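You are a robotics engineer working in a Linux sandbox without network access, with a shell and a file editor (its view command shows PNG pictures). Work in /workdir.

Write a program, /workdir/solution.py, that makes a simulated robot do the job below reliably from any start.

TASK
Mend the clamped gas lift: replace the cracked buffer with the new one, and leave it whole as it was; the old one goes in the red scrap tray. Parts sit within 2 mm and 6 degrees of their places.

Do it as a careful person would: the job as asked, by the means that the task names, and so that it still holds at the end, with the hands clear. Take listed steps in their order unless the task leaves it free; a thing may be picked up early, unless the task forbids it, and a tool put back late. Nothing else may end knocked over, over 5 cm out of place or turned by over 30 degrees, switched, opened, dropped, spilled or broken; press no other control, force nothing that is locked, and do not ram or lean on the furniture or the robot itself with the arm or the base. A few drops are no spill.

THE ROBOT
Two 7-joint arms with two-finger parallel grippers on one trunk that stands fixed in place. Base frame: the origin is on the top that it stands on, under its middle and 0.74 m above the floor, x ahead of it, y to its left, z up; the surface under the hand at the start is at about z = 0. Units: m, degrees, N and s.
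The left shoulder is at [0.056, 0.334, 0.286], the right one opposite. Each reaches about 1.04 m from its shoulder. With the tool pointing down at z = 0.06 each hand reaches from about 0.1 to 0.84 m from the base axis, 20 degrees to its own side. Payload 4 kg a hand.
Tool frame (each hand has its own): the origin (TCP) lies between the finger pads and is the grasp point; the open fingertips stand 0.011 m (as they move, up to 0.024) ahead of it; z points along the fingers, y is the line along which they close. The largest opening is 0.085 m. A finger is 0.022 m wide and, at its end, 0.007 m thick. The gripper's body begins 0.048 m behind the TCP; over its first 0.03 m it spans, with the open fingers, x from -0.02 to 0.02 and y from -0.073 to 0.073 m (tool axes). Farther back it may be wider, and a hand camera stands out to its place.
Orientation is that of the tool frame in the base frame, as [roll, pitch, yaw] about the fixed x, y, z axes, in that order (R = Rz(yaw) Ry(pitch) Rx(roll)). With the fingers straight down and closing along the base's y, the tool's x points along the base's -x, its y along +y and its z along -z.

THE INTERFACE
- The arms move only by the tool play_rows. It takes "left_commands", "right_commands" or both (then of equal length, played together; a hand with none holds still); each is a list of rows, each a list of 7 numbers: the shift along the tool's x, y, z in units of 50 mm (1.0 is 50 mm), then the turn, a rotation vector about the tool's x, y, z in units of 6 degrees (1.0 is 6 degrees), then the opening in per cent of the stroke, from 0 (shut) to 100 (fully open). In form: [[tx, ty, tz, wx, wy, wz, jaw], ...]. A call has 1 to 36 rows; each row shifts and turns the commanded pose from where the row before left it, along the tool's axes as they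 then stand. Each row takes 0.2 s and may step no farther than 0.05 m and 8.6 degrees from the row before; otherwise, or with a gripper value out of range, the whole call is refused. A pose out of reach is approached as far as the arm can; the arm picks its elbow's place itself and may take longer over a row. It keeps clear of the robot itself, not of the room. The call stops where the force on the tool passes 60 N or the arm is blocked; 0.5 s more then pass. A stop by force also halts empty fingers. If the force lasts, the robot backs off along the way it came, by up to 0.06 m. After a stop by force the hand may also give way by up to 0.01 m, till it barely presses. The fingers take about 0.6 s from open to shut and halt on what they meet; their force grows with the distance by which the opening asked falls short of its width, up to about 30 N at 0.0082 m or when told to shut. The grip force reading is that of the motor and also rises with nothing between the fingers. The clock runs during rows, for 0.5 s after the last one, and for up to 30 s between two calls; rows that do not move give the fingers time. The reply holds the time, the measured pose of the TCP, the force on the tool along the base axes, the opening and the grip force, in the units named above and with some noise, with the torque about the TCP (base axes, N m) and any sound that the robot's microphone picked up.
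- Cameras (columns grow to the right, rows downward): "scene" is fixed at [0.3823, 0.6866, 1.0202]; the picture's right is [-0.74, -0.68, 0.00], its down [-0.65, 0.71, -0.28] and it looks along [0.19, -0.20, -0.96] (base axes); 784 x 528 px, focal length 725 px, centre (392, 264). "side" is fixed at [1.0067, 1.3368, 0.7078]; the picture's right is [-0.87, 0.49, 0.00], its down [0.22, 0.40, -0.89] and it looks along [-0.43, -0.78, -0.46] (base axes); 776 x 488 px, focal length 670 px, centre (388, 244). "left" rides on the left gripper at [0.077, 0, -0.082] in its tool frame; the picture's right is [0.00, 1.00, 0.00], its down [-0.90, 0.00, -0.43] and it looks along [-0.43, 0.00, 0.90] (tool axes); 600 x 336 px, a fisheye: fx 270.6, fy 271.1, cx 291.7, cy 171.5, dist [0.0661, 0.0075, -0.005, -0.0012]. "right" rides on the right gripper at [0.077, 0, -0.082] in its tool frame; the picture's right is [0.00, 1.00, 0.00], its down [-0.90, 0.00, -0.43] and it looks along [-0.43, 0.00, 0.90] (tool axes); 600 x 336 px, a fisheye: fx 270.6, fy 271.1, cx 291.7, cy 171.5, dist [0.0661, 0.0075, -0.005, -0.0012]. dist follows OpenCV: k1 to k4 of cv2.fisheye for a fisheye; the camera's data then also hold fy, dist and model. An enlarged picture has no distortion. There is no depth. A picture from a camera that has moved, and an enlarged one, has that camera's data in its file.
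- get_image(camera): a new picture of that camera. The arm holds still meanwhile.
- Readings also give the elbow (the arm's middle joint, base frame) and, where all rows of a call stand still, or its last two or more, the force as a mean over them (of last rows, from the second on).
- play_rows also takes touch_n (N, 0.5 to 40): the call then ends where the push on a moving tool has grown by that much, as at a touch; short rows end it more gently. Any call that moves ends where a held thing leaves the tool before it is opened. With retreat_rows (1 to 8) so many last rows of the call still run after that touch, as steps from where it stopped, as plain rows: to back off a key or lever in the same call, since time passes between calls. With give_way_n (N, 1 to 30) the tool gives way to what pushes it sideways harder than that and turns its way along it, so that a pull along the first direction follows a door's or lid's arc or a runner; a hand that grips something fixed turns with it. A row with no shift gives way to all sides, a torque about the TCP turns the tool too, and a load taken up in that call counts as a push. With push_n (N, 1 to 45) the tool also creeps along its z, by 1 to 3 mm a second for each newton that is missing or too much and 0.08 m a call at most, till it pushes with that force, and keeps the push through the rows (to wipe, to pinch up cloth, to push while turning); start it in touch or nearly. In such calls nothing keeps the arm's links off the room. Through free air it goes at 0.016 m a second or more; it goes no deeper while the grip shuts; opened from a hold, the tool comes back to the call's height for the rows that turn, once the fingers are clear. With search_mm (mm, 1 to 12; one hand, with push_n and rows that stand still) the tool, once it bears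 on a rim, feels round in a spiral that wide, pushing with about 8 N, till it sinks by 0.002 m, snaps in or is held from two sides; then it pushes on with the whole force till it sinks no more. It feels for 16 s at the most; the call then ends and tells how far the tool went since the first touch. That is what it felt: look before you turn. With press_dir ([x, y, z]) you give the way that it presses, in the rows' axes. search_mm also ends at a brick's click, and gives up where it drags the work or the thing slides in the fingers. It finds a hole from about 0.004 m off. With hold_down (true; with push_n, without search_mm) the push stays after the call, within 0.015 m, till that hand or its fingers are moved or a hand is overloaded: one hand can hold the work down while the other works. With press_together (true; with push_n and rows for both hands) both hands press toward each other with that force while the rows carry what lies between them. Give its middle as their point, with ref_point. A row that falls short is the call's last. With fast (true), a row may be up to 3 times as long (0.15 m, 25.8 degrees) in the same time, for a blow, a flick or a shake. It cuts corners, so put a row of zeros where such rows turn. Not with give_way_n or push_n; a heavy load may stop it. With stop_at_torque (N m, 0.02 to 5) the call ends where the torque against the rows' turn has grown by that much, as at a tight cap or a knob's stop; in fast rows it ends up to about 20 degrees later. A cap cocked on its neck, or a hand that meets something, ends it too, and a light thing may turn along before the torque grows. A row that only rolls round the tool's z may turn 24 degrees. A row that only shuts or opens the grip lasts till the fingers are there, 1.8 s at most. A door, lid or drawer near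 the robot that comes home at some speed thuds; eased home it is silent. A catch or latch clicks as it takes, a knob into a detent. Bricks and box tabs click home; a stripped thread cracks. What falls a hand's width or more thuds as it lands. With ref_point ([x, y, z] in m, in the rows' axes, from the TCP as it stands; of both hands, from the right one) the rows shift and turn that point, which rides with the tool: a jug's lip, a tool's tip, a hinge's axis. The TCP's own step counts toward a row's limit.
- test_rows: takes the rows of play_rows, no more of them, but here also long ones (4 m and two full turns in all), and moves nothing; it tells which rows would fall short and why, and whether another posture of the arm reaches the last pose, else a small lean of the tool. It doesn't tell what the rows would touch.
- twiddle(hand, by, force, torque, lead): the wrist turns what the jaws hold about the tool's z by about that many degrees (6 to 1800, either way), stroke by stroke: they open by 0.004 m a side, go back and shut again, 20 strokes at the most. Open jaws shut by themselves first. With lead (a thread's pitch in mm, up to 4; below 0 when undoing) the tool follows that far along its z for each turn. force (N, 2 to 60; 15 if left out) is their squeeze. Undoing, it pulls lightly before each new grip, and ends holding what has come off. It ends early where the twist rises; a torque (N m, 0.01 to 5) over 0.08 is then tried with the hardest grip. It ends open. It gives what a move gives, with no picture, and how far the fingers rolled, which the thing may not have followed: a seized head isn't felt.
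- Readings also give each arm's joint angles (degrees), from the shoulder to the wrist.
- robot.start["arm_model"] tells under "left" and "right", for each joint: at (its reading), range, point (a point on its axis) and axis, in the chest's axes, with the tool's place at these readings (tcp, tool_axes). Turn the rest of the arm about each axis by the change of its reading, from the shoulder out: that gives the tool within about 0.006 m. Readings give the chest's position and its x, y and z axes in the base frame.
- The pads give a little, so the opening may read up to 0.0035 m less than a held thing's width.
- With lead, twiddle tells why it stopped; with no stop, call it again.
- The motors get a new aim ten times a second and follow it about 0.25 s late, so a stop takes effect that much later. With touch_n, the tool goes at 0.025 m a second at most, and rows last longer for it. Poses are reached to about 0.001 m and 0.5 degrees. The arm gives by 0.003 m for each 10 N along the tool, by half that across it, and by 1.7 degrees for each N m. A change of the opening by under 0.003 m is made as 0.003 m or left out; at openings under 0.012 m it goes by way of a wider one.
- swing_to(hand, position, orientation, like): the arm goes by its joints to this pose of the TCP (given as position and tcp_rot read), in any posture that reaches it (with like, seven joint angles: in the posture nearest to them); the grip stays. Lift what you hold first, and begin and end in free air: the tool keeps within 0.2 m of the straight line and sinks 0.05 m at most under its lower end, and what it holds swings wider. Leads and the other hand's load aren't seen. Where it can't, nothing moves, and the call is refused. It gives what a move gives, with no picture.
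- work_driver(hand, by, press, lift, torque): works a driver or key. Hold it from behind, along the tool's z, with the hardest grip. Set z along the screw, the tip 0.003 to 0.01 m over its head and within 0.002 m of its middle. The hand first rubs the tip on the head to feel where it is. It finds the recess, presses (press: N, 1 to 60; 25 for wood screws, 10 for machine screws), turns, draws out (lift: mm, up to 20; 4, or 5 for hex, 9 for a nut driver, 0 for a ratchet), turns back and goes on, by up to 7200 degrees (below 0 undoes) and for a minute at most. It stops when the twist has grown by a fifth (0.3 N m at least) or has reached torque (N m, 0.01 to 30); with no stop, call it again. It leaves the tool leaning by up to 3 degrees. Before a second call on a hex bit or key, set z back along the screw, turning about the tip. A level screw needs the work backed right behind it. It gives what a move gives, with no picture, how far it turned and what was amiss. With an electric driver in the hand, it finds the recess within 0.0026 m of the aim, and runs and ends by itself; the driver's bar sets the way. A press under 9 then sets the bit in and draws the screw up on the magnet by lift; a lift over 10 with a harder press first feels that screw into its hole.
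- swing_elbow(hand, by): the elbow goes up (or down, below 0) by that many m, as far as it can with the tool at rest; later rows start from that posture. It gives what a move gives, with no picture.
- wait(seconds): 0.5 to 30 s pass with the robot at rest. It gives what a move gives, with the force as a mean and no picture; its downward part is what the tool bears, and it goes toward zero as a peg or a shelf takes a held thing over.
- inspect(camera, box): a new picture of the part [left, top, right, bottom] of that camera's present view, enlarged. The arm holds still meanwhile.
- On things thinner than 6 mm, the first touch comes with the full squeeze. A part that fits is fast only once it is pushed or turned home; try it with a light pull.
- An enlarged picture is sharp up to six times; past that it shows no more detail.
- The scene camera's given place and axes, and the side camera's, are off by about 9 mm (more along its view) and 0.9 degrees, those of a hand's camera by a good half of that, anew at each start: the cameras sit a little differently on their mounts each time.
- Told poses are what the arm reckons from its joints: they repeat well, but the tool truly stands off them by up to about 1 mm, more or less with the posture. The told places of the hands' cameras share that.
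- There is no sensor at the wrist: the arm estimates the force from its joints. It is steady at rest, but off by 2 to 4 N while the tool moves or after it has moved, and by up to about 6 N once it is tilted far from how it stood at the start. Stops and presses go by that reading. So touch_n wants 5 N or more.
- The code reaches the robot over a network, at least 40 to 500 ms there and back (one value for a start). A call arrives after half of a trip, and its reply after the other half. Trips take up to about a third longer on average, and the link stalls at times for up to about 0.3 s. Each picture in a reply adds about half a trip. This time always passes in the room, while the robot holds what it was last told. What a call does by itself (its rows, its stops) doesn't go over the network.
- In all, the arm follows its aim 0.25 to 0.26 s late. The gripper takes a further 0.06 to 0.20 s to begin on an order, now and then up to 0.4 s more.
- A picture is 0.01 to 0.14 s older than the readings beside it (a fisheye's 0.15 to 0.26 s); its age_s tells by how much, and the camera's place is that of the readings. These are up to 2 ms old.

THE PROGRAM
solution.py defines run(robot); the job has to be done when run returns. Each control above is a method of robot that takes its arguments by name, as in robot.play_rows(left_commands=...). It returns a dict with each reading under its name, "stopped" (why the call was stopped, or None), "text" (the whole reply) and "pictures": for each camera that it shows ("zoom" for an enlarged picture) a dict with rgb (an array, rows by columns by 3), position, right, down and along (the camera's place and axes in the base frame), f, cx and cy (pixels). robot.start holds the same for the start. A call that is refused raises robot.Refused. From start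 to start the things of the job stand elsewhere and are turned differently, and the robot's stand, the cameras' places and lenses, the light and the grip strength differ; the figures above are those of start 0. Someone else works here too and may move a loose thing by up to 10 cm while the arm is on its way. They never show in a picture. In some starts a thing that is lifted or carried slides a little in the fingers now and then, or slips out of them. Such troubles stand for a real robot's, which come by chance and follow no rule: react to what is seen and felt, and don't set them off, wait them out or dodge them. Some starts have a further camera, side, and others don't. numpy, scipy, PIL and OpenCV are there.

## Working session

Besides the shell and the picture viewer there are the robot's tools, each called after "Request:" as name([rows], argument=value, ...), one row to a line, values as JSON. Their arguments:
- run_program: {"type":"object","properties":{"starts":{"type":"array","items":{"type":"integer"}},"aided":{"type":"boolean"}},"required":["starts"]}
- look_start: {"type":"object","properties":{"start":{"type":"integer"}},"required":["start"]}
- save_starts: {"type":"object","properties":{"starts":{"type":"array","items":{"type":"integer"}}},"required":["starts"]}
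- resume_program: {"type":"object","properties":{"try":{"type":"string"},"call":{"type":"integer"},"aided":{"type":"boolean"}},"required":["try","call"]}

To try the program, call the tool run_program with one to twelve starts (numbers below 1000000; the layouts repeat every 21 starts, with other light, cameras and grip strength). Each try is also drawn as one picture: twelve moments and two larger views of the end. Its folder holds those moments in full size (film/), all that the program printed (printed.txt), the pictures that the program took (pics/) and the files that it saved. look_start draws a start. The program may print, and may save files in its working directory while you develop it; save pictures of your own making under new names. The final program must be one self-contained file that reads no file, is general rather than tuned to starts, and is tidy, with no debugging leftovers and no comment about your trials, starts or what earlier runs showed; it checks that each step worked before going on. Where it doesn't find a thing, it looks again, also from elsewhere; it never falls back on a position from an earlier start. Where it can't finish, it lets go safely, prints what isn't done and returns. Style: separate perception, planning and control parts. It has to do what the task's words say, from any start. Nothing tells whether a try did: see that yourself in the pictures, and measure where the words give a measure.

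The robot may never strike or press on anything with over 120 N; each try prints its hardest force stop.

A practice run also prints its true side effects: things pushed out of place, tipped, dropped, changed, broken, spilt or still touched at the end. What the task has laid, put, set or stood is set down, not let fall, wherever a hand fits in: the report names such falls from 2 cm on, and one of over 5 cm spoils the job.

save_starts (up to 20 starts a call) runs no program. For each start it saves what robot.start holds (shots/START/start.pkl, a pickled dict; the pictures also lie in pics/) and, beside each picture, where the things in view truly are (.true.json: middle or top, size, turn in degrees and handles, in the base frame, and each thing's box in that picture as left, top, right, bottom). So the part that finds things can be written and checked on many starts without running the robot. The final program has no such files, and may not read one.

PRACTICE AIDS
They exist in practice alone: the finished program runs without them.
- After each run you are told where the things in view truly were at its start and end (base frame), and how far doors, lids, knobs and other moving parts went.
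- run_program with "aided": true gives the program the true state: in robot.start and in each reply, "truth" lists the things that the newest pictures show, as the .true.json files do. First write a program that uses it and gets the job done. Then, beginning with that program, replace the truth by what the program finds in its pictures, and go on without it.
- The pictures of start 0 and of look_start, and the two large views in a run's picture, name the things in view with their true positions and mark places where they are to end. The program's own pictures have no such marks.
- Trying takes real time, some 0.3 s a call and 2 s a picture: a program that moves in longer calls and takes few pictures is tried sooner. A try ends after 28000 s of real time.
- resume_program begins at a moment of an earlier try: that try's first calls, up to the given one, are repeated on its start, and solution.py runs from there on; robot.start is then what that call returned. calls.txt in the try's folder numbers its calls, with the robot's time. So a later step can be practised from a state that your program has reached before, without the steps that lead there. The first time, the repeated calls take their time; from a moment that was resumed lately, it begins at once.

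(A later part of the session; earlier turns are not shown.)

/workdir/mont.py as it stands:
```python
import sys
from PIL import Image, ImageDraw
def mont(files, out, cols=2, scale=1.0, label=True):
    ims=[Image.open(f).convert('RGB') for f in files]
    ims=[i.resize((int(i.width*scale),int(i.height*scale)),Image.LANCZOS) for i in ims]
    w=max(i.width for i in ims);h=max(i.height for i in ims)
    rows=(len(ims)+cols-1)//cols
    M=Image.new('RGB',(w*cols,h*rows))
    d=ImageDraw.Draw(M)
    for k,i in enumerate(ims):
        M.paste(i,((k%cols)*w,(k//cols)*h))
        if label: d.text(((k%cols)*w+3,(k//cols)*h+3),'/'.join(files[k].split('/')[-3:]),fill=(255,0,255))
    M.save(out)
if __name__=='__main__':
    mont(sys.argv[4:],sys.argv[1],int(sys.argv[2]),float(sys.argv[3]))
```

View /workdir/tmp/a.png

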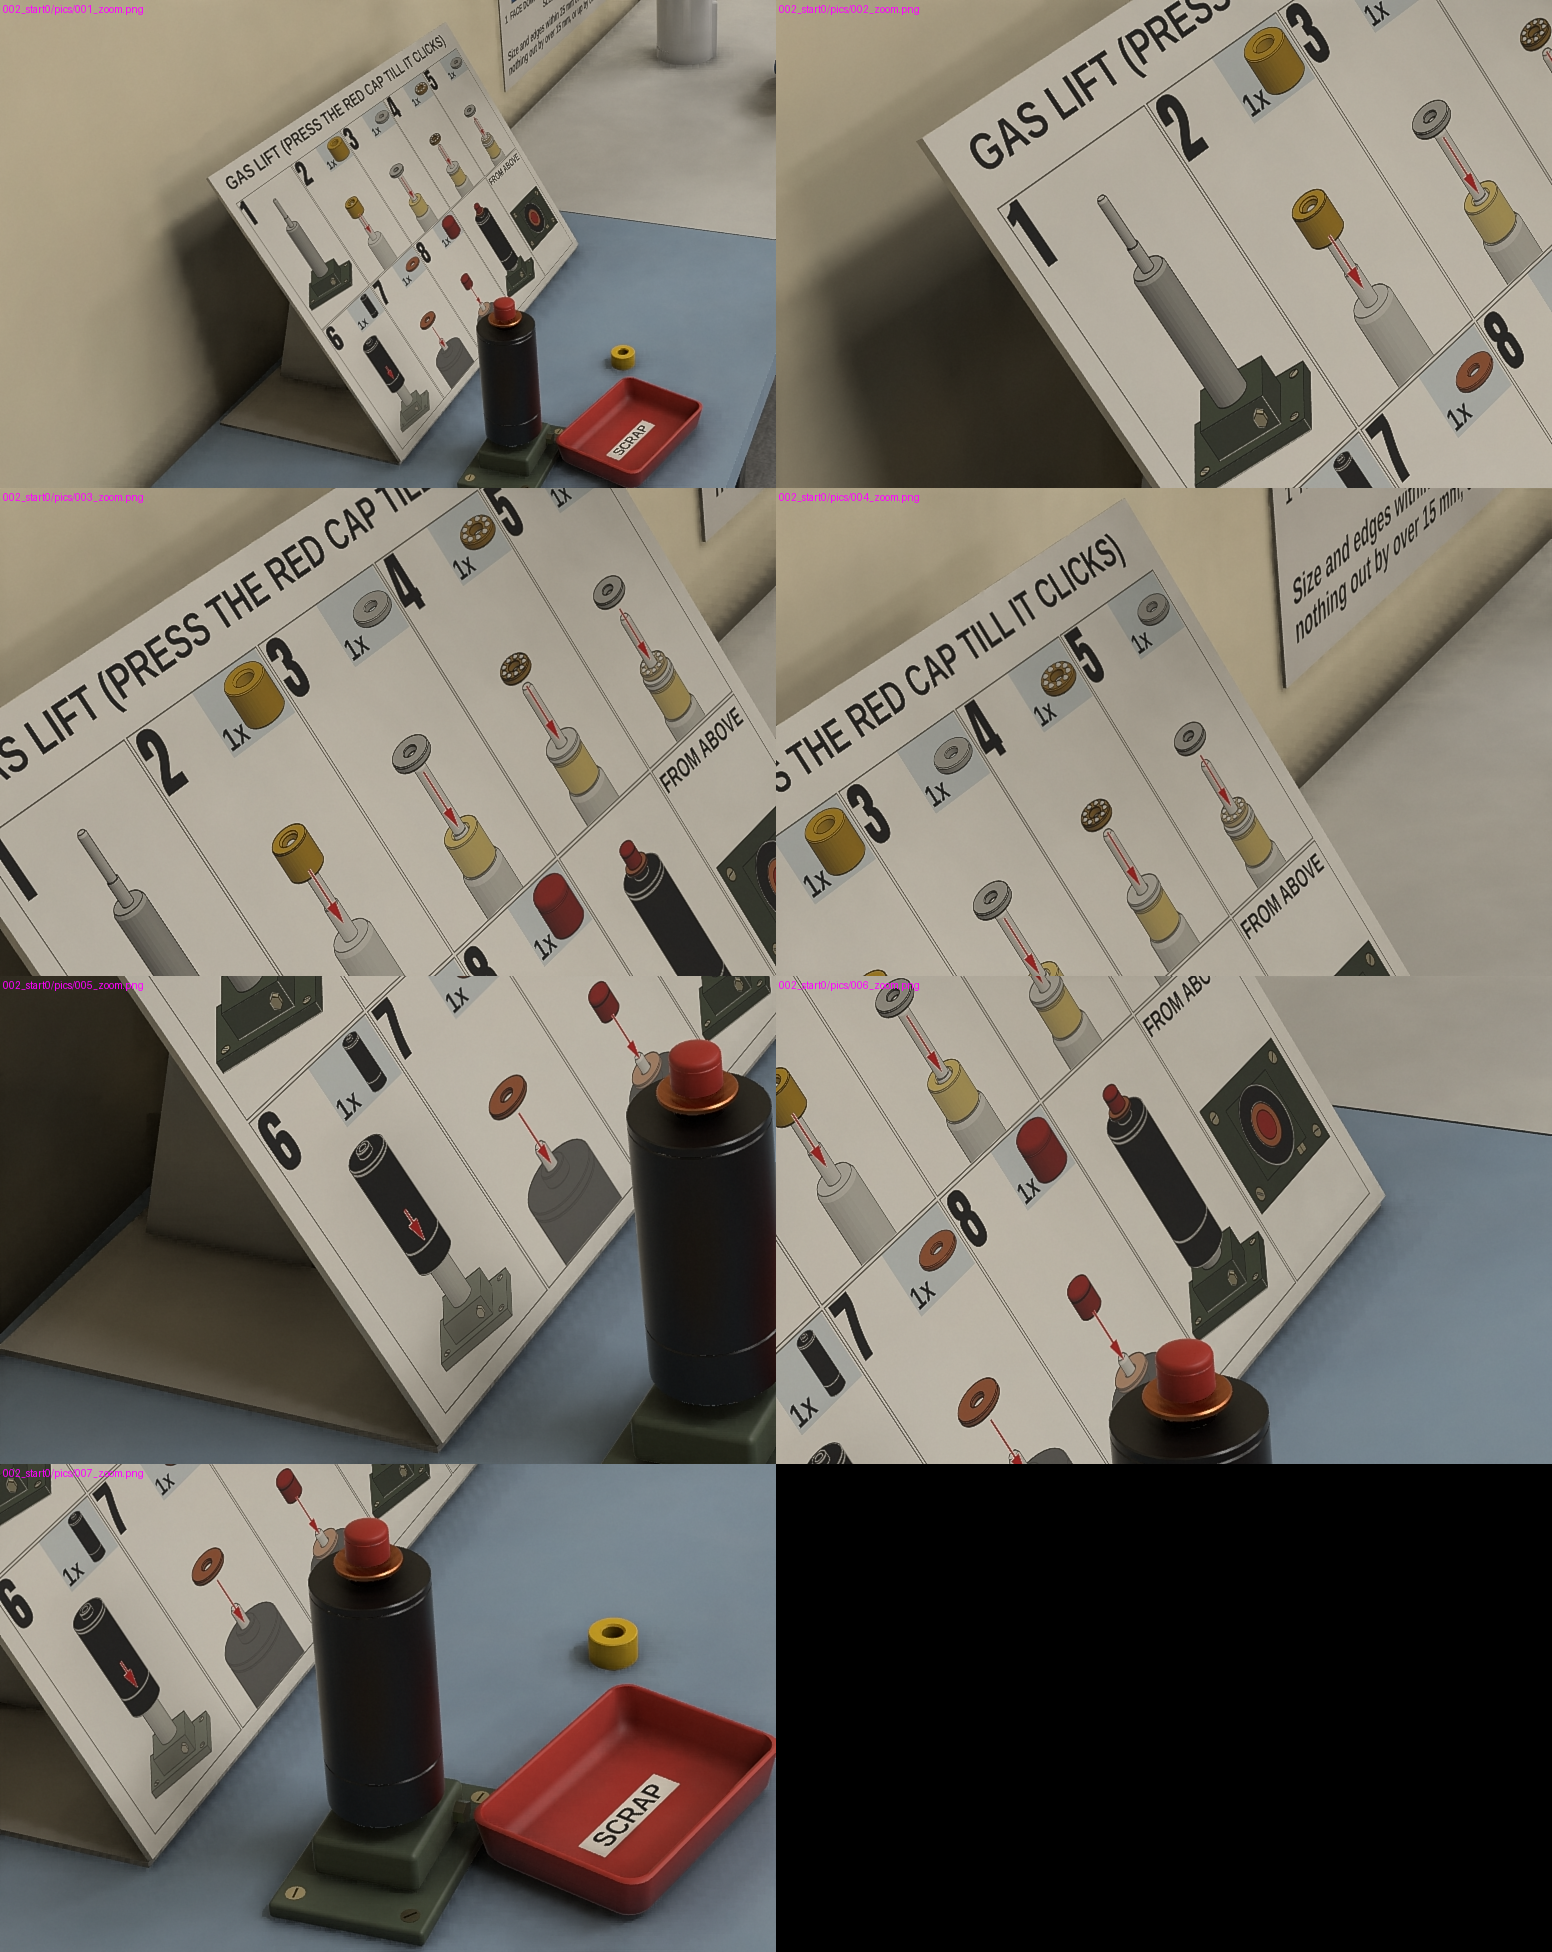

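View /workdir/tmp/b.png

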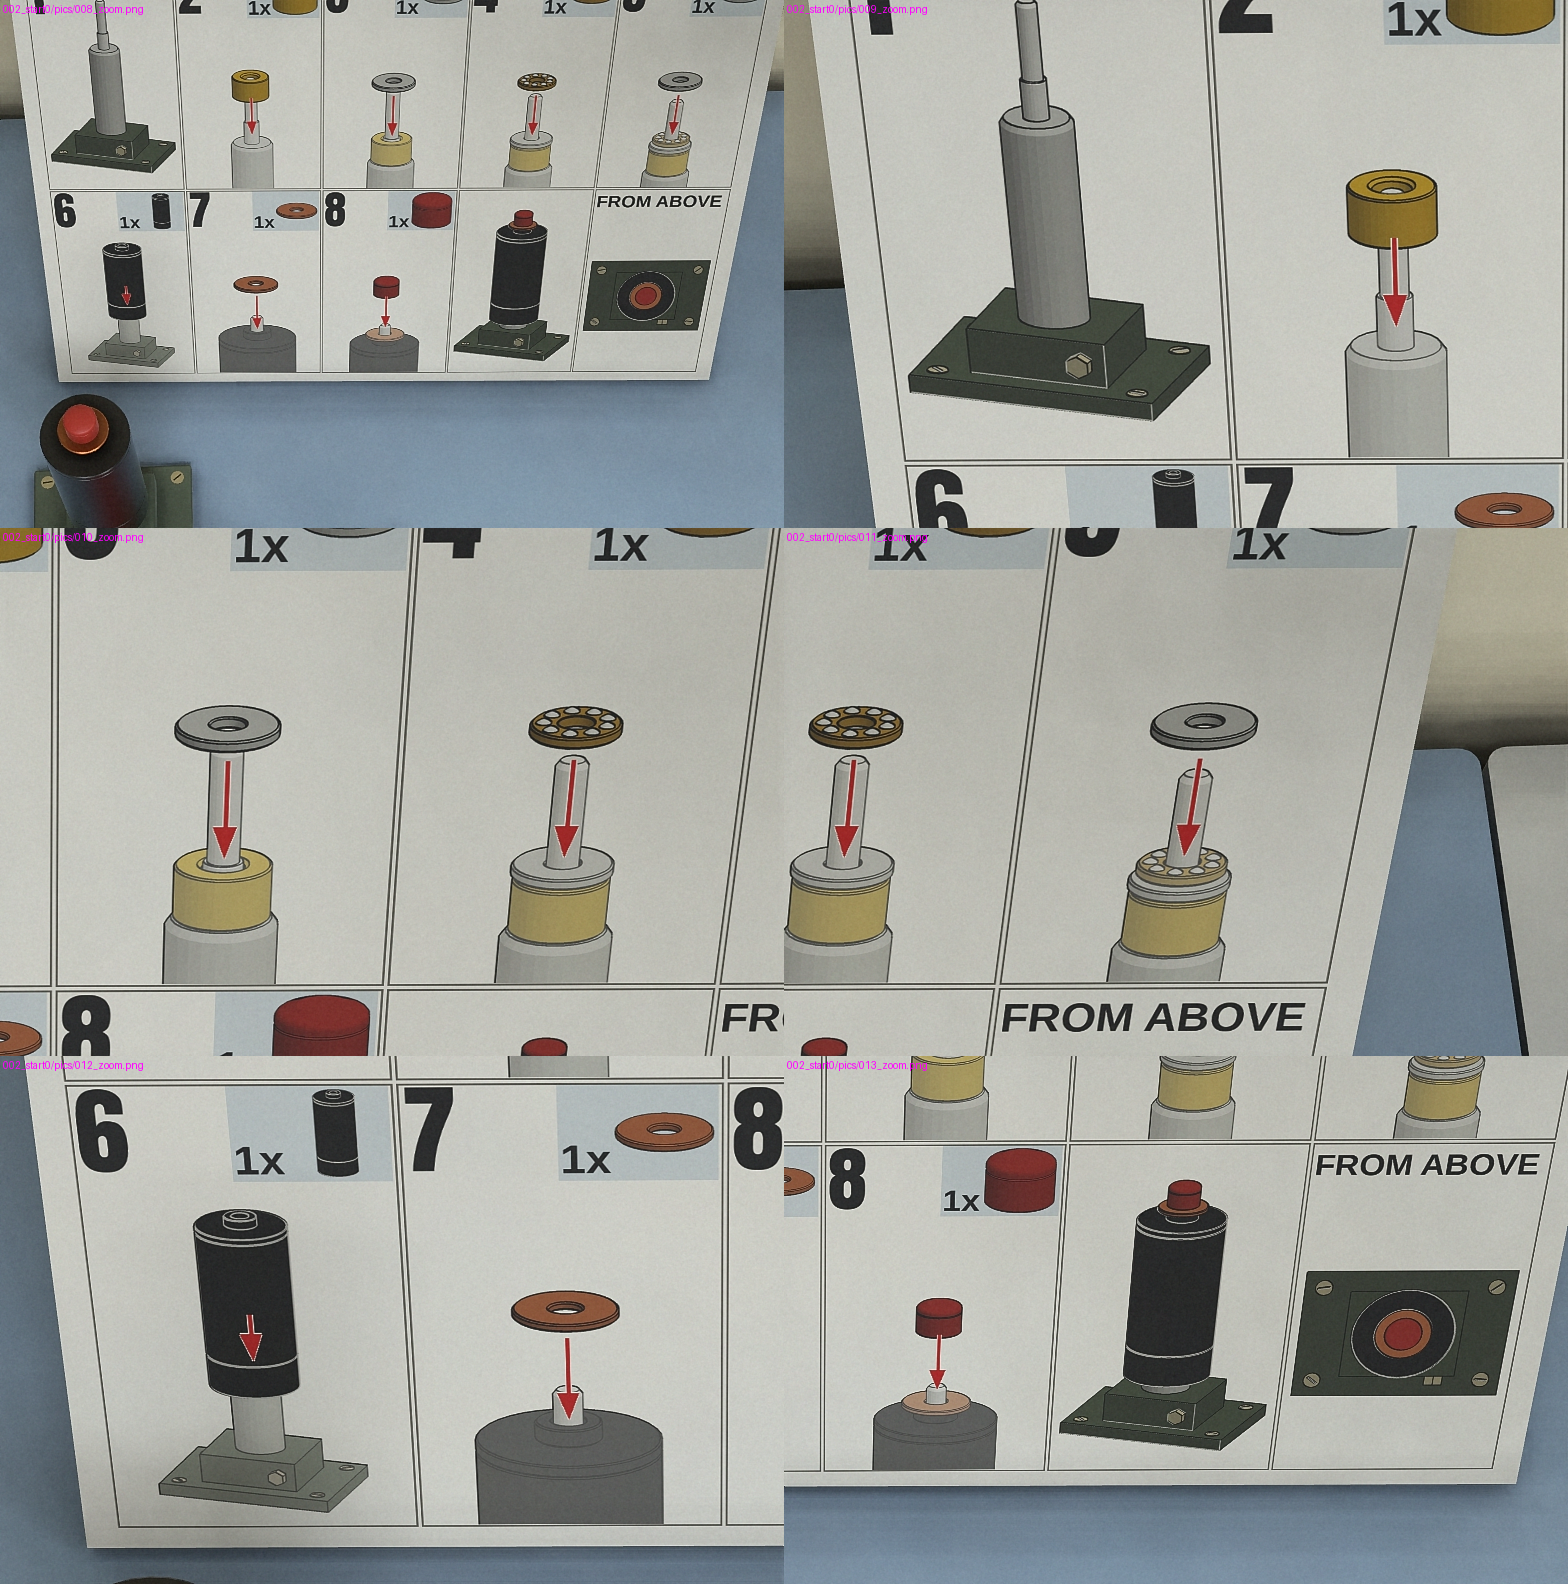

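View /workdir/tmp/c.png

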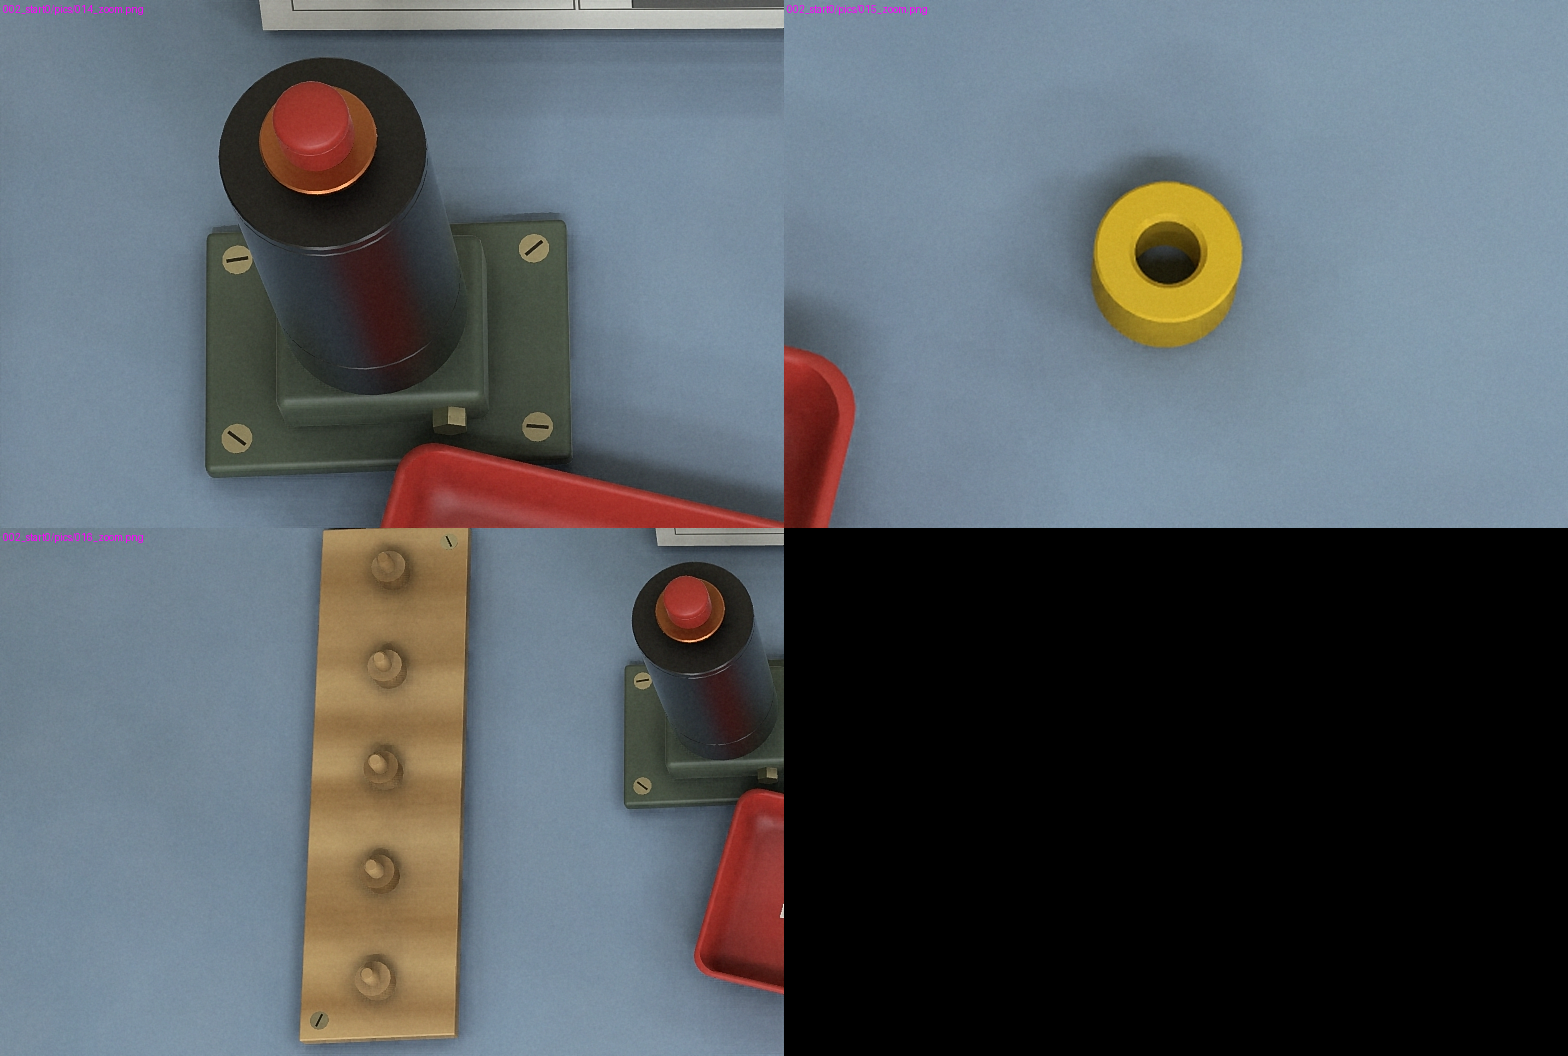

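```bash
cd /workdir; python3 mont.py tmp/a.png 3 0.8 $(for i in 1 2 3 4 5 6 7 8 9 ; do echo shots/$i/pics/000_scene.png; done); python3 mont.py tmp/b.png 3 0.8 $(for i in 10 11 12 13 14 15 16 17 18 19; do echo shots/$i/pics/000_scene.png; done)
python3 - <<'EOF'
import pickle,json
for i in range(20):
    s=pickle.load(open(f'/workdir/shots/{i}/start.pkl','rb'))
    print(i,s['left_position'],s['left_tcp_rot'],s['right_position'],s['chest position'],list(s['pictures']), s['pictures']['scene']['position'], s['pictures']['scene']['f'], s['pictures']['scene']['rgb'].shape)
    t=json.load(open(f'/workdir/shots/{i}/pics/000_scene.true.json'))
    for x in t['things']: print('    ',x['name'],x.get('centre',x.get('top')),x['size'],x['yaw'],x.get('foot_top_z'))
EOF
```

```text
0 [0.3138, 0.4436, 0.3992] [-180.0, 0.0, -180.0] [0.3735, 0.0407, 0.356] [0.0, -0.0001, 0.2857] ['scene', 'right', 'left', 'side'] [0.3823 0.6866 1.0202] 725.3 (528, 784, 3)
     new buffer [0.555, 0.419, 0.008] [0.024, 0.024, 0.015] 96.0 [0.0, 0.015]
     outer sleeve [0.708, 0.508, 0.094] [0.05, 0.05, 0.115] -135.0 [0.037, 0.152]
     copper washer [0.708, 0.508, 0.153] [0.028, 0.028, 0.002] -135.0 [0.152, 0.154]
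     retaining cap [0.708, 0.508, 0.163] [0.018, 0.018, 0.014] -135.0 [0.155, 0.17]
     scrap tray [0.606, 0.536, 0.004] [0.106, 0.076] -151.0 None
1 [0.3647, 0.4669, 0.4348] [180.0, 0.0, 179.9] [0.3698, 0.0703, 0.4193] [-0.0002, 0.0002, 0.2859] ['scene', 'right', 'left', 'side'] [0.4557 0.2787 1.0631] 709.7 (528, 784, 3)
     new buffer [0.617, 0.452, 0.008] [0.024, 0.024, 0.015] -166.0 [0.0, 0.015]
     outer sleeve [0.708, 0.508, 0.094] [0.05, 0.05, 0.115] -135.0 [0.037, 0.152]
     copper washer [0.708, 0.508, 0.153] [0.028, 0.028, 0.002] -135.0 [0.152, 0.154]
     retaining cap [0.708, 0.508, 0.163] [0.018, 0.018, 0.014] -135.0 [0.155, 0.17]
     scrap tray [0.47, 0.406, 0.004] [0.106, 0.076] 114.0 None
     red scrap tray [0.47, 0.406, 0.013] [0.12, 0.09, 0.025] 114.0 [0.0, 0.025]
2 [0.3556, 0.5164, 0.3631] [-180.0, 0.0, 180.0] [0.3763, 0.0007, 0.345] [0.0001, -0.0, 0.2857] ['scene', 'right', 'left', 'side'] [0.2741 0.5676 1.0583] 689.4 (528, 784, 3)
     new buffer [0.615, 0.541, 0.008] [0.024, 0.024, 0.015] 100.0 [0.0, 0.015]
     outer sleeve [0.708, 0.508, 0.094] [0.05, 0.05, 0.115] -135.0 [0.037, 0.152]
     copper washer [0.708, 0.508, 0.153] [0.028, 0.028, 0.002] -135.0 [0.152, 0.154]
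     retaining cap [0.708, 0.508, 0.163] [0.018, 0.018, 0.014] -135.0 [0.155, 0.17]
     scrap tray [0.505, 0.464, 0.004] [0.106, 0.076] 50.0 None
     red scrap tray [0.505, 0.464, 0.013] [0.12, 0.09, 0.025] 50.0 [0.0, 0.025]
3 [0.4319, 0.4546, 0.3594] [180.0, 0.1, 179.9] [0.3751, 0.023, 0.3248] [-0.0001, -0.0001, 0.2857] ['scene', 'right', 'left', 'side'] [0.5292 0.3348 1.0613] 719.6 (528, 784, 3)
     new buffer [0.567, 0.5, 0.008] [0.024, 0.024, 0.015] 52.0 [0.0, 0.015]
     outer sleeve [0.708, 0.508, 0.094] [0.05, 0.05, 0.115] -135.0 [0.037, 0.152]
     copper washer [0.708, 0.508, 0.153] [0.028, 0.028, 0.002] -135.0 [0.152, 0.154]
     retaining cap [0.708, 0.508, 0.163] [0.018, 0.018, 0.014] -135.0 [0.155, 0.17]
     scrap tray [0.475, 0.346, 0.004] [0.106, 0.076] -135.0 None
     red scrap tray [0.475, 0.346, 0.013] [0.12, 0.09, 0.025] -135.0 [0.0, 0.025]
     leaflet [0.715, 0.305, 0.133] [0.42, 0.193, 0.265] -137.0 [0.0, 0.265]
4 [0.448, 0.4797, 0.3871] [179.9, 0.1, 179.9] [0.3703, 0.0672, 0.3815] [-0.0, -0.0002, 0.2858] ['scene', 'right', 'left', 'side'] [0.4154 0.2804 1.0399] 725.3 (528, 784, 3)
     new buffer [0.596, 0.522, 0.008] [0.024, 0.024, 0.015] 144.0 [0.0, 0.015]
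     outer sleeve [0.673, 0.473, 0.094] [0.05, 0.05, 0.115] -135.0 [0.037, 0.152]
     copper washer [0.673, 0.473, 0.153] [0.028, 0.028, 0.002] -135.0 [0.152, 0.154]
     retaining cap [0.673, 0.473, 0.163] [0.018, 0.018, 0.014] -135.0 [0.155, 0.17]
     scrap tray [0.438, 0.391, 0.004] [0.106, 0.076] -153.0 None
     red scrap tray [0.438, 0.391, 0.013] [0.12, 0.09, 0.025] -153.0 [0.0, 0.025]
     leaflet [0.641, 0.214, 0.133] [0.42, 0.193, 0.265] -139.0 [0.0, 0.265]
5 [0.4374, 0.5029, 0.3901] [180.0, 0.0, -180.0] [0.3757, 0.0148, 0.3701] [-0.0, -0.0001, 0.2859] ['scene', 'right', 'left', 'side'] [0.4889 0.3588 1.095 ] 725.3 (528, 784, 3)
     new buffer [0.48, 0.482, 0.008] [0.024, 0.024, 0.015] 168.0 [0.0, 0.015]
     outer sleeve [0.708, 0.508, 0.094] [0.05, 0.05, 0.115] -135.0 [0.037, 0.152]
     copper washer [0.708, 0.508, 0.153] [0.028, 0.028, 0.002] -135.0 [0.152, 0.154]
     retaining cap [0.708, 0.508, 0.163] [0.018, 0.018, 0.014] -135.0 [0.155, 0.17]
     scrap tray [0.582, 0.401, 0.004] [0.106, 0.076] -130.0 None
     red scrap tray [0.582, 0.401, 0.013] [0.12, 0.09, 0.025] -130.0 [0.0, 0.025]
6 [0.3989, 0.4837, 0.388] [180.0, 0.0, -180.0] [0.3742, 0.0418, 0.3917] [0.0, -0.0, 0.2858] ['scene', 'right', 'left', 'side'] [0.383  0.3586 1.1   ] 725.3 (528, 784, 3)
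     new buffer [0.645, 0.654, 0.008] [0.024, 0.024, 0.015] 101.0 [0.0, 0.015]
     outer sleeve [0.708, 0.508, 0.094] [0.05, 0.05, 0.115] -135.0 [0.037, 0.152]
     copper washer [0.708, 0.508, 0.153] [0.028, 0.028, 0.002] -135.0 [0.152, 0.154]
     retaining cap [0.708, 0.508, 0.163] [0.018, 0.018, 0.014] -135.0 [0.155, 0.17]
     scrap tray [0.474, 0.346, 0.004] [0.106, 0.076] -135.0 None
     red scrap tray [0.474, 0.346, 0.013] [0.12, 0.09, 0.025] -135.0 [0.0, 0.025]
7 [0.3847, 0.5531, 0.3803] [180.0, 0.0, -180.0] [0.3762, 0.0126, 0.3246] [-0.0001, -0.0, 0.2858] ['scene', 'right', 'left', 'side'] [0.3305 0.6271 1.0471] 702.2 (528, 784, 3)
     new buffer [0.55, 0.52, 0.008] [0.024, 0.024, 0.015] -170.0 [0.0, 0.015]
     outer sleeve [0.708, 0.508, 0.094] [0.05, 0.05, 0.115] -135.0 [0.037, 0.152]
     copper washer [0.708, 0.508, 0.153] [0.028, 0.028, 0.002] -135.0 [0.152, 0.154]
     retaining cap [0.708, 0.508, 0.163] [0.018, 0.018, 0.014] -135.0 [0.155, 0.17]
     scrap tray [0.475, 0.346, 0.004] [0.106, 0.076] -135.0 None
     red scrap tray [0.475, 0.346, 0.013] [0.12, 0.09, 0.025] -135.0 [0.0, 0.025]
8 [0.4339, 0.452, 0.3547] [-180.0, 0.0, -180.0] [0.3762, 0.0028, 0.3256] [-0.0002, -0.0, 0.2858] ['scene', 'right', 'left', 'side'] [0.4702 0.3206 1.0811] 725.3 (528, 784, 3)
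     new buffer [0.604, 0.38, 0.008] [0.024, 0.024, 0.015] 131.0 [0.0, 0.015]
     outer sleeve [0.708, 0.508, 0.094] [0.05, 0.05, 0.115] -135.0 [0.037, 0.152]
     copper washer [0.708, 0.508, 0.153] [0.028, 0.028, 0.002] -135.0 [0.152, 0.154]
     retaining cap [0.708, 0.508, 0.163] [0.018, 0.018, 0.014] -135.0 [0.155, 0.17]
     scrap tray [0.513, 0.479, 0.004] [0.106, 0.076] 55.0 None
     red scrap tray [0.513, 0.479, 0.013] [0.12, 0.09, 0.025] 55.0 [0.0, 0.025]
     leaflet [0.744, 0.269, 0.133] [0.42, 0.193, 0.265] -134.0 [0.0, 0.265]
9 [0.3734, 0.3948, 0.4369] [180.0, 0.0, 180.0] [0.3749, 0.0295, 0.3258] [0.0001, -0.0, 0.2858] ['scene', 'right', 'left', 'side'] [0.4775 0.5289 1.0645] 725.3 (528, 784, 3)
     new buffer [0.656, 0.594, 0.008] [0.024, 0.024, 0.015] 96.0 [0.0, 0.015]
     outer sleeve [0.708, 0.508, 0.094] [0.05, 0.05, 0.115] -135.0 [0.037, 0.152]
     copper washer [0.708, 0.508, 0.153] [0.028, 0.028, 0.002] -135.0 [0.152, 0.154]
     retaining cap [0.708, 0.508, 0.163] [0.018, 0.018, 0.014] -135.0 [0.155, 0.17]
     scrap tray [0.475, 0.346, 0.004] [0.106, 0.076] -135.0 None
     red scrap tray [0.475, 0.346, 0.013] [0.12, 0.09, 0.025] -135.0 [0.0, 0.025]
10 [0.3171, 0.3328, 0.4224] [-180.0, 0.0, -180.0] [0.3751, 0.0274, 0.3574] [-0.0, 0.0001, 0.2855] ['scene', 'right', 'left', 'side'] [0.2876 0.6004 1.0385] 725.3 (528, 784, 3)
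     new buffer [0.497, 0.318, 0.008] [0.024, 0.024, 0.015] -171.0 [0.0, 0.015]
     outer sleeve [0.708, 0.508, 0.094] [0.05, 0.05, 0.115] -135.0 [0.037, 0.152]
     copper washer [0.708, 0.508, 0.153] [0.028, 0.028, 0.002] -135.0 [0.152, 0.154]
     retaining cap [0.708, 0.508, 0.163] [0.018, 0.018, 0.014] -135.0 [0.155, 0.17]
     scrap tray [0.599, 0.531, 0.004] [0.106, 0.076] 158.0 None
11 [0.396, 0.5505, 0.3651] [-180.0, 0.0, -180.0] [0.375, 0.0275, 0.3972] [-0.0002, 0.0001, 0.2858] ['scene', 'right', 'left', 'side'] [0.4292 0.2729 1.0837] 725.3 (528, 784, 3)
     new buffer [0.564, 0.376, 0.008] [0.024, 0.024, 0.015] -147.0 [0.0, 0.015]
     outer sleeve [0.708, 0.508, 0.094] [0.05, 0.05, 0.115] -135.0 [0.037, 0.152]
     copper washer [0.708, 0.508, 0.153] [0.028, 0.028, 0.002] -135.0 [0.152, 0.154]
     retaining cap [0.708, 0.508, 0.163] [0.018, 0.018, 0.014] -135.0 [0.155, 0.17]
     scrap tray [0.61, 0.57, 0.004] [0.106, 0.076] -170.0 None
     red scrap tray [0.61, 0.57, 0.013] [0.12, 0.09, 0.025] -170.0 [0.0, 0.025]
12 [0.3886, 0.4922, 0.3477] [179.9, 0.1, 179.9] [0.3743, 0.0403, 0.3954] [-0.0, -0.0, 0.2858] ['scene', 'right', 'left', 'side'] [0.4246 0.714  1.0094] 725.3 (528, 784, 3)
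     new buffer [0.583, 0.404, 0.008] [0.024, 0.024, 0.015] 111.0 [0.0, 0.015]
     outer sleeve [0.708, 0.508, 0.094] [0.05, 0.05, 0.115] -135.0 [0.037, 0.152]
     copper washer [0.708, 0.508, 0.153] [0.028, 0.028, 0.002] -135.0 [0.152, 0.154]
     retaining cap [0.708, 0.508, 0.163] [0.018, 0.018, 0.014] -135.0 [0.155, 0.17]
     scrap tray [0.474, 0.346, 0.004] [0.106, 0.076] -135.0 None
     red scrap tray [0.474, 0.346, 0.013] [0.12, 0.09, 0.025] -135.0 [0.0, 0.025]
13 [0.4054, 0.436, 0.3566] [180.0, 0.0, -180.0] [0.3747, 0.0338, 0.3247] [-0.0001, 0.0, 0.2858] ['scene', 'right', 'left', 'side'] [0.3355 0.2849 1.038 ] 725.3 (528, 784, 3)
     new buffer [0.544, 0.426, 0.008] [0.024, 0.024, 0.015] -91.0 [0.0, 0.015]
     outer sleeve [0.708, 0.508, 0.094] [0.05, 0.05, 0.115] -135.0 [0.037, 0.152]
     copper washer [0.708, 0.508, 0.153] [0.028, 0.028, 0.002] -135.0 [0.152, 0.154]
     retaining cap [0.708, 0.508, 0.163] [0.018, 0.018, 0.014] -135.0 [0.155, 0.17]
     scrap tray [0.475, 0.346, 0.004] [0.106, 0.076] -135.0 None
     red scrap tray [0.475, 0.346, 0.013] [0.12, 0.09, 0.025] -135.0 [0.0, 0.025]
     leaflet [0.71, 0.249, 0.133] [0.42, 0.193, 0.265] -131.0 [0.0, 0.265]
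14 [0.3779, 0.5017, 0.3942] [-180.0, 0.0, 179.9] [0.3699, 0.0701, 0.4184] [0.0, 0.0001, 0.2858] ['scene', 'right', 'left', 'side'] [0.4476 0.7232 1.0049] 725.3 (528, 784, 3)
     new buffer [0.59, 0.47, 0.008] [0.024, 0.024, 0.015] -155.0 [0.0, 0.015]
     outer sleeve [0.708, 0.508, 0.094] [0.05, 0.05, 0.115] -135.0 [0.037, 0.152]
     copper washer [0.708, 0.508, 0.153] [0.028, 0.028, 0.002] -135.0 [0.152, 0.154]
     retaining cap [0.708, 0.508, 0.163] [0.018, 0.018, 0.014] -135.0 [0.155, 0.17]
     scrap tray [0.475, 0.346, 0.004] [0.106, 0.076] -135.0 None
     red scrap tray [0.475, 0.346, 0.013] [0.12, 0.09, 0.025] -135.0 [0.0, 0.025]
15 [0.3421, 0.5255, 0.3893] [-180.0, 0.1, 180.0] [0.3758, 0.0138, 0.3849] [-0.0, -0.0001, 0.2858] ['scene', 'right', 'left', 'side'] [0.3259 0.6783 1.0547] 695.6 (528, 784, 3)
     new buffer [0.494, 0.481, 0.008] [0.024, 0.024, 0.015] -172.0 [0.0, 0.015]
     outer sleeve [0.708, 0.508, 0.094] [0.05, 0.05, 0.115] -135.0 [0.037, 0.152]
     copper washer [0.708, 0.508, 0.153] [0.028, 0.028, 0.002] -135.0 [0.152, 0.154]
     retaining cap [0.708, 0.508, 0.163] [0.018, 0.018, 0.014] -135.0 [0.155, 0.17]
     scrap tray [0.581, 0.409, 0.004] [0.106, 0.076] -68.0 None
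16 [0.3875, 0.5555, 0.38] [-179.9, -0.1, 179.9] [0.3736, 0.045, 0.3254] [-0.0001, 0.0001, 0.286] ['scene', 'right', 'left', 'side'] [0.3334 0.577  1.035 ] 703.8 (528, 784, 3)
     new buffer [0.615, 0.599, 0.008] [0.024, 0.024, 0.015] -61.0 [0.0, 0.015]
     outer sleeve [0.673, 0.473, 0.094] [0.05, 0.05, 0.115] -135.0 [0.037, 0.152]
     copper washer [0.673, 0.473, 0.153] [0.028, 0.028, 0.002] -135.0 [0.152, 0.154]
     retaining cap [0.673, 0.473, 0.163] [0.018, 0.018, 0.014] -135.0 [0.155, 0.17]
     scrap tray [0.504, 0.351, 0.004] [0.106, 0.076] 63.0 None
     leaflet [0.659, 0.225, 0.133] [0.42, 0.193, 0.265] -130.0 [0.0, 0.265]
     red scrap tray [0.504, 0.351, 0.013] [0.12, 0.09, 0.025] 63.0 [0.0, 0.025]
17 [0.3079, 0.4478, 0.4202] [180.0, 0.0, -180.0] [0.3745, 0.0254, 0.3561] [-0.0001, -0.0001, 0.2859] ['scene', 'right', 'left', 'side'] [0.2677 0.5287 1.071 ] 725.3 (528, 784, 3)
     new buffer [0.592, 0.596, 0.008] [0.024, 0.024, 0.015] 101.0 [0.0, 0.015]
     outer sleeve [0.708, 0.508, 0.094] [0.05, 0.05, 0.115] -135.0 [0.037, 0.152]
     copper washer [0.708, 0.508, 0.153] [0.028, 0.028, 0.002] -135.0 [0.152, 0.154]
     retaining cap [0.708, 0.508, 0.163] [0.018, 0.018, 0.014] -135.0 [0.155, 0.17]
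     scrap tray [0.594, 0.376, 0.004] [0.106, 0.076] -130.0 None
18 [0.3648, 0.4026, 0.4414] [180.0, 0.0, -180.0] [0.3737, 0.0418, 0.3245] [0.0002, -0.0001, 0.2858] ['scene', 'right', 'left', 'side'] [0.4473 0.3619 1.0841] 725.3 (528, 784, 3)
     new buffer [0.661, 0.393, 0.008] [0.024, 0.024, 0.015] -88.0 [0.0, 0.015]
     outer sleeve [0.708, 0.508, 0.094] [0.05, 0.05, 0.115] -135.0 [0.037, 0.152]
     copper washer [0.708, 0.508, 0.153] [0.028, 0.028, 0.002] -135.0 [0.152, 0.154]
     retaining cap [0.708, 0.508, 0.163] [0.018, 0.018, 0.014] -135.0 [0.155, 0.17]
     scrap tray [0.549, 0.509, 0.004] [0.106, 0.076] 153.0 None
19 [0.3627, 0.4044, 0.4368] [180.0, 0.0, -180.0] [0.3759, 0.008, 0.3772] [0.0, 0.0, 0.2858] ['scene', 'right', 'left', 'side'] [0.3482 0.5395 1.0735] 704.4 (528, 784, 3)
     new buffer [0.571, 0.501, 0.008] [0.024, 0.024, 0.015] 77.0 [0.0, 0.015]
     outer sleeve [0.708, 0.508, 0.094] [0.05, 0.05, 0.115] -135.0 [0.037, 0.152]
     copper washer [0.708, 0.508, 0.153] [0.028, 0.028, 0.002] -135.0 [0.152, 0.154]
     retaining cap [0.708, 0.508, 0.163] [0.018, 0.018, 0.014] -135.0 [0.155, 0.17]
     scrap tray [0.475, 0.346, 0.004] [0.106, 0.076] -135.0 None
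     red scrap tray [0.475, 0.346, 0.013] [0.12, 0.09, 0.025] -135.0 [0.0, 0.025]
```

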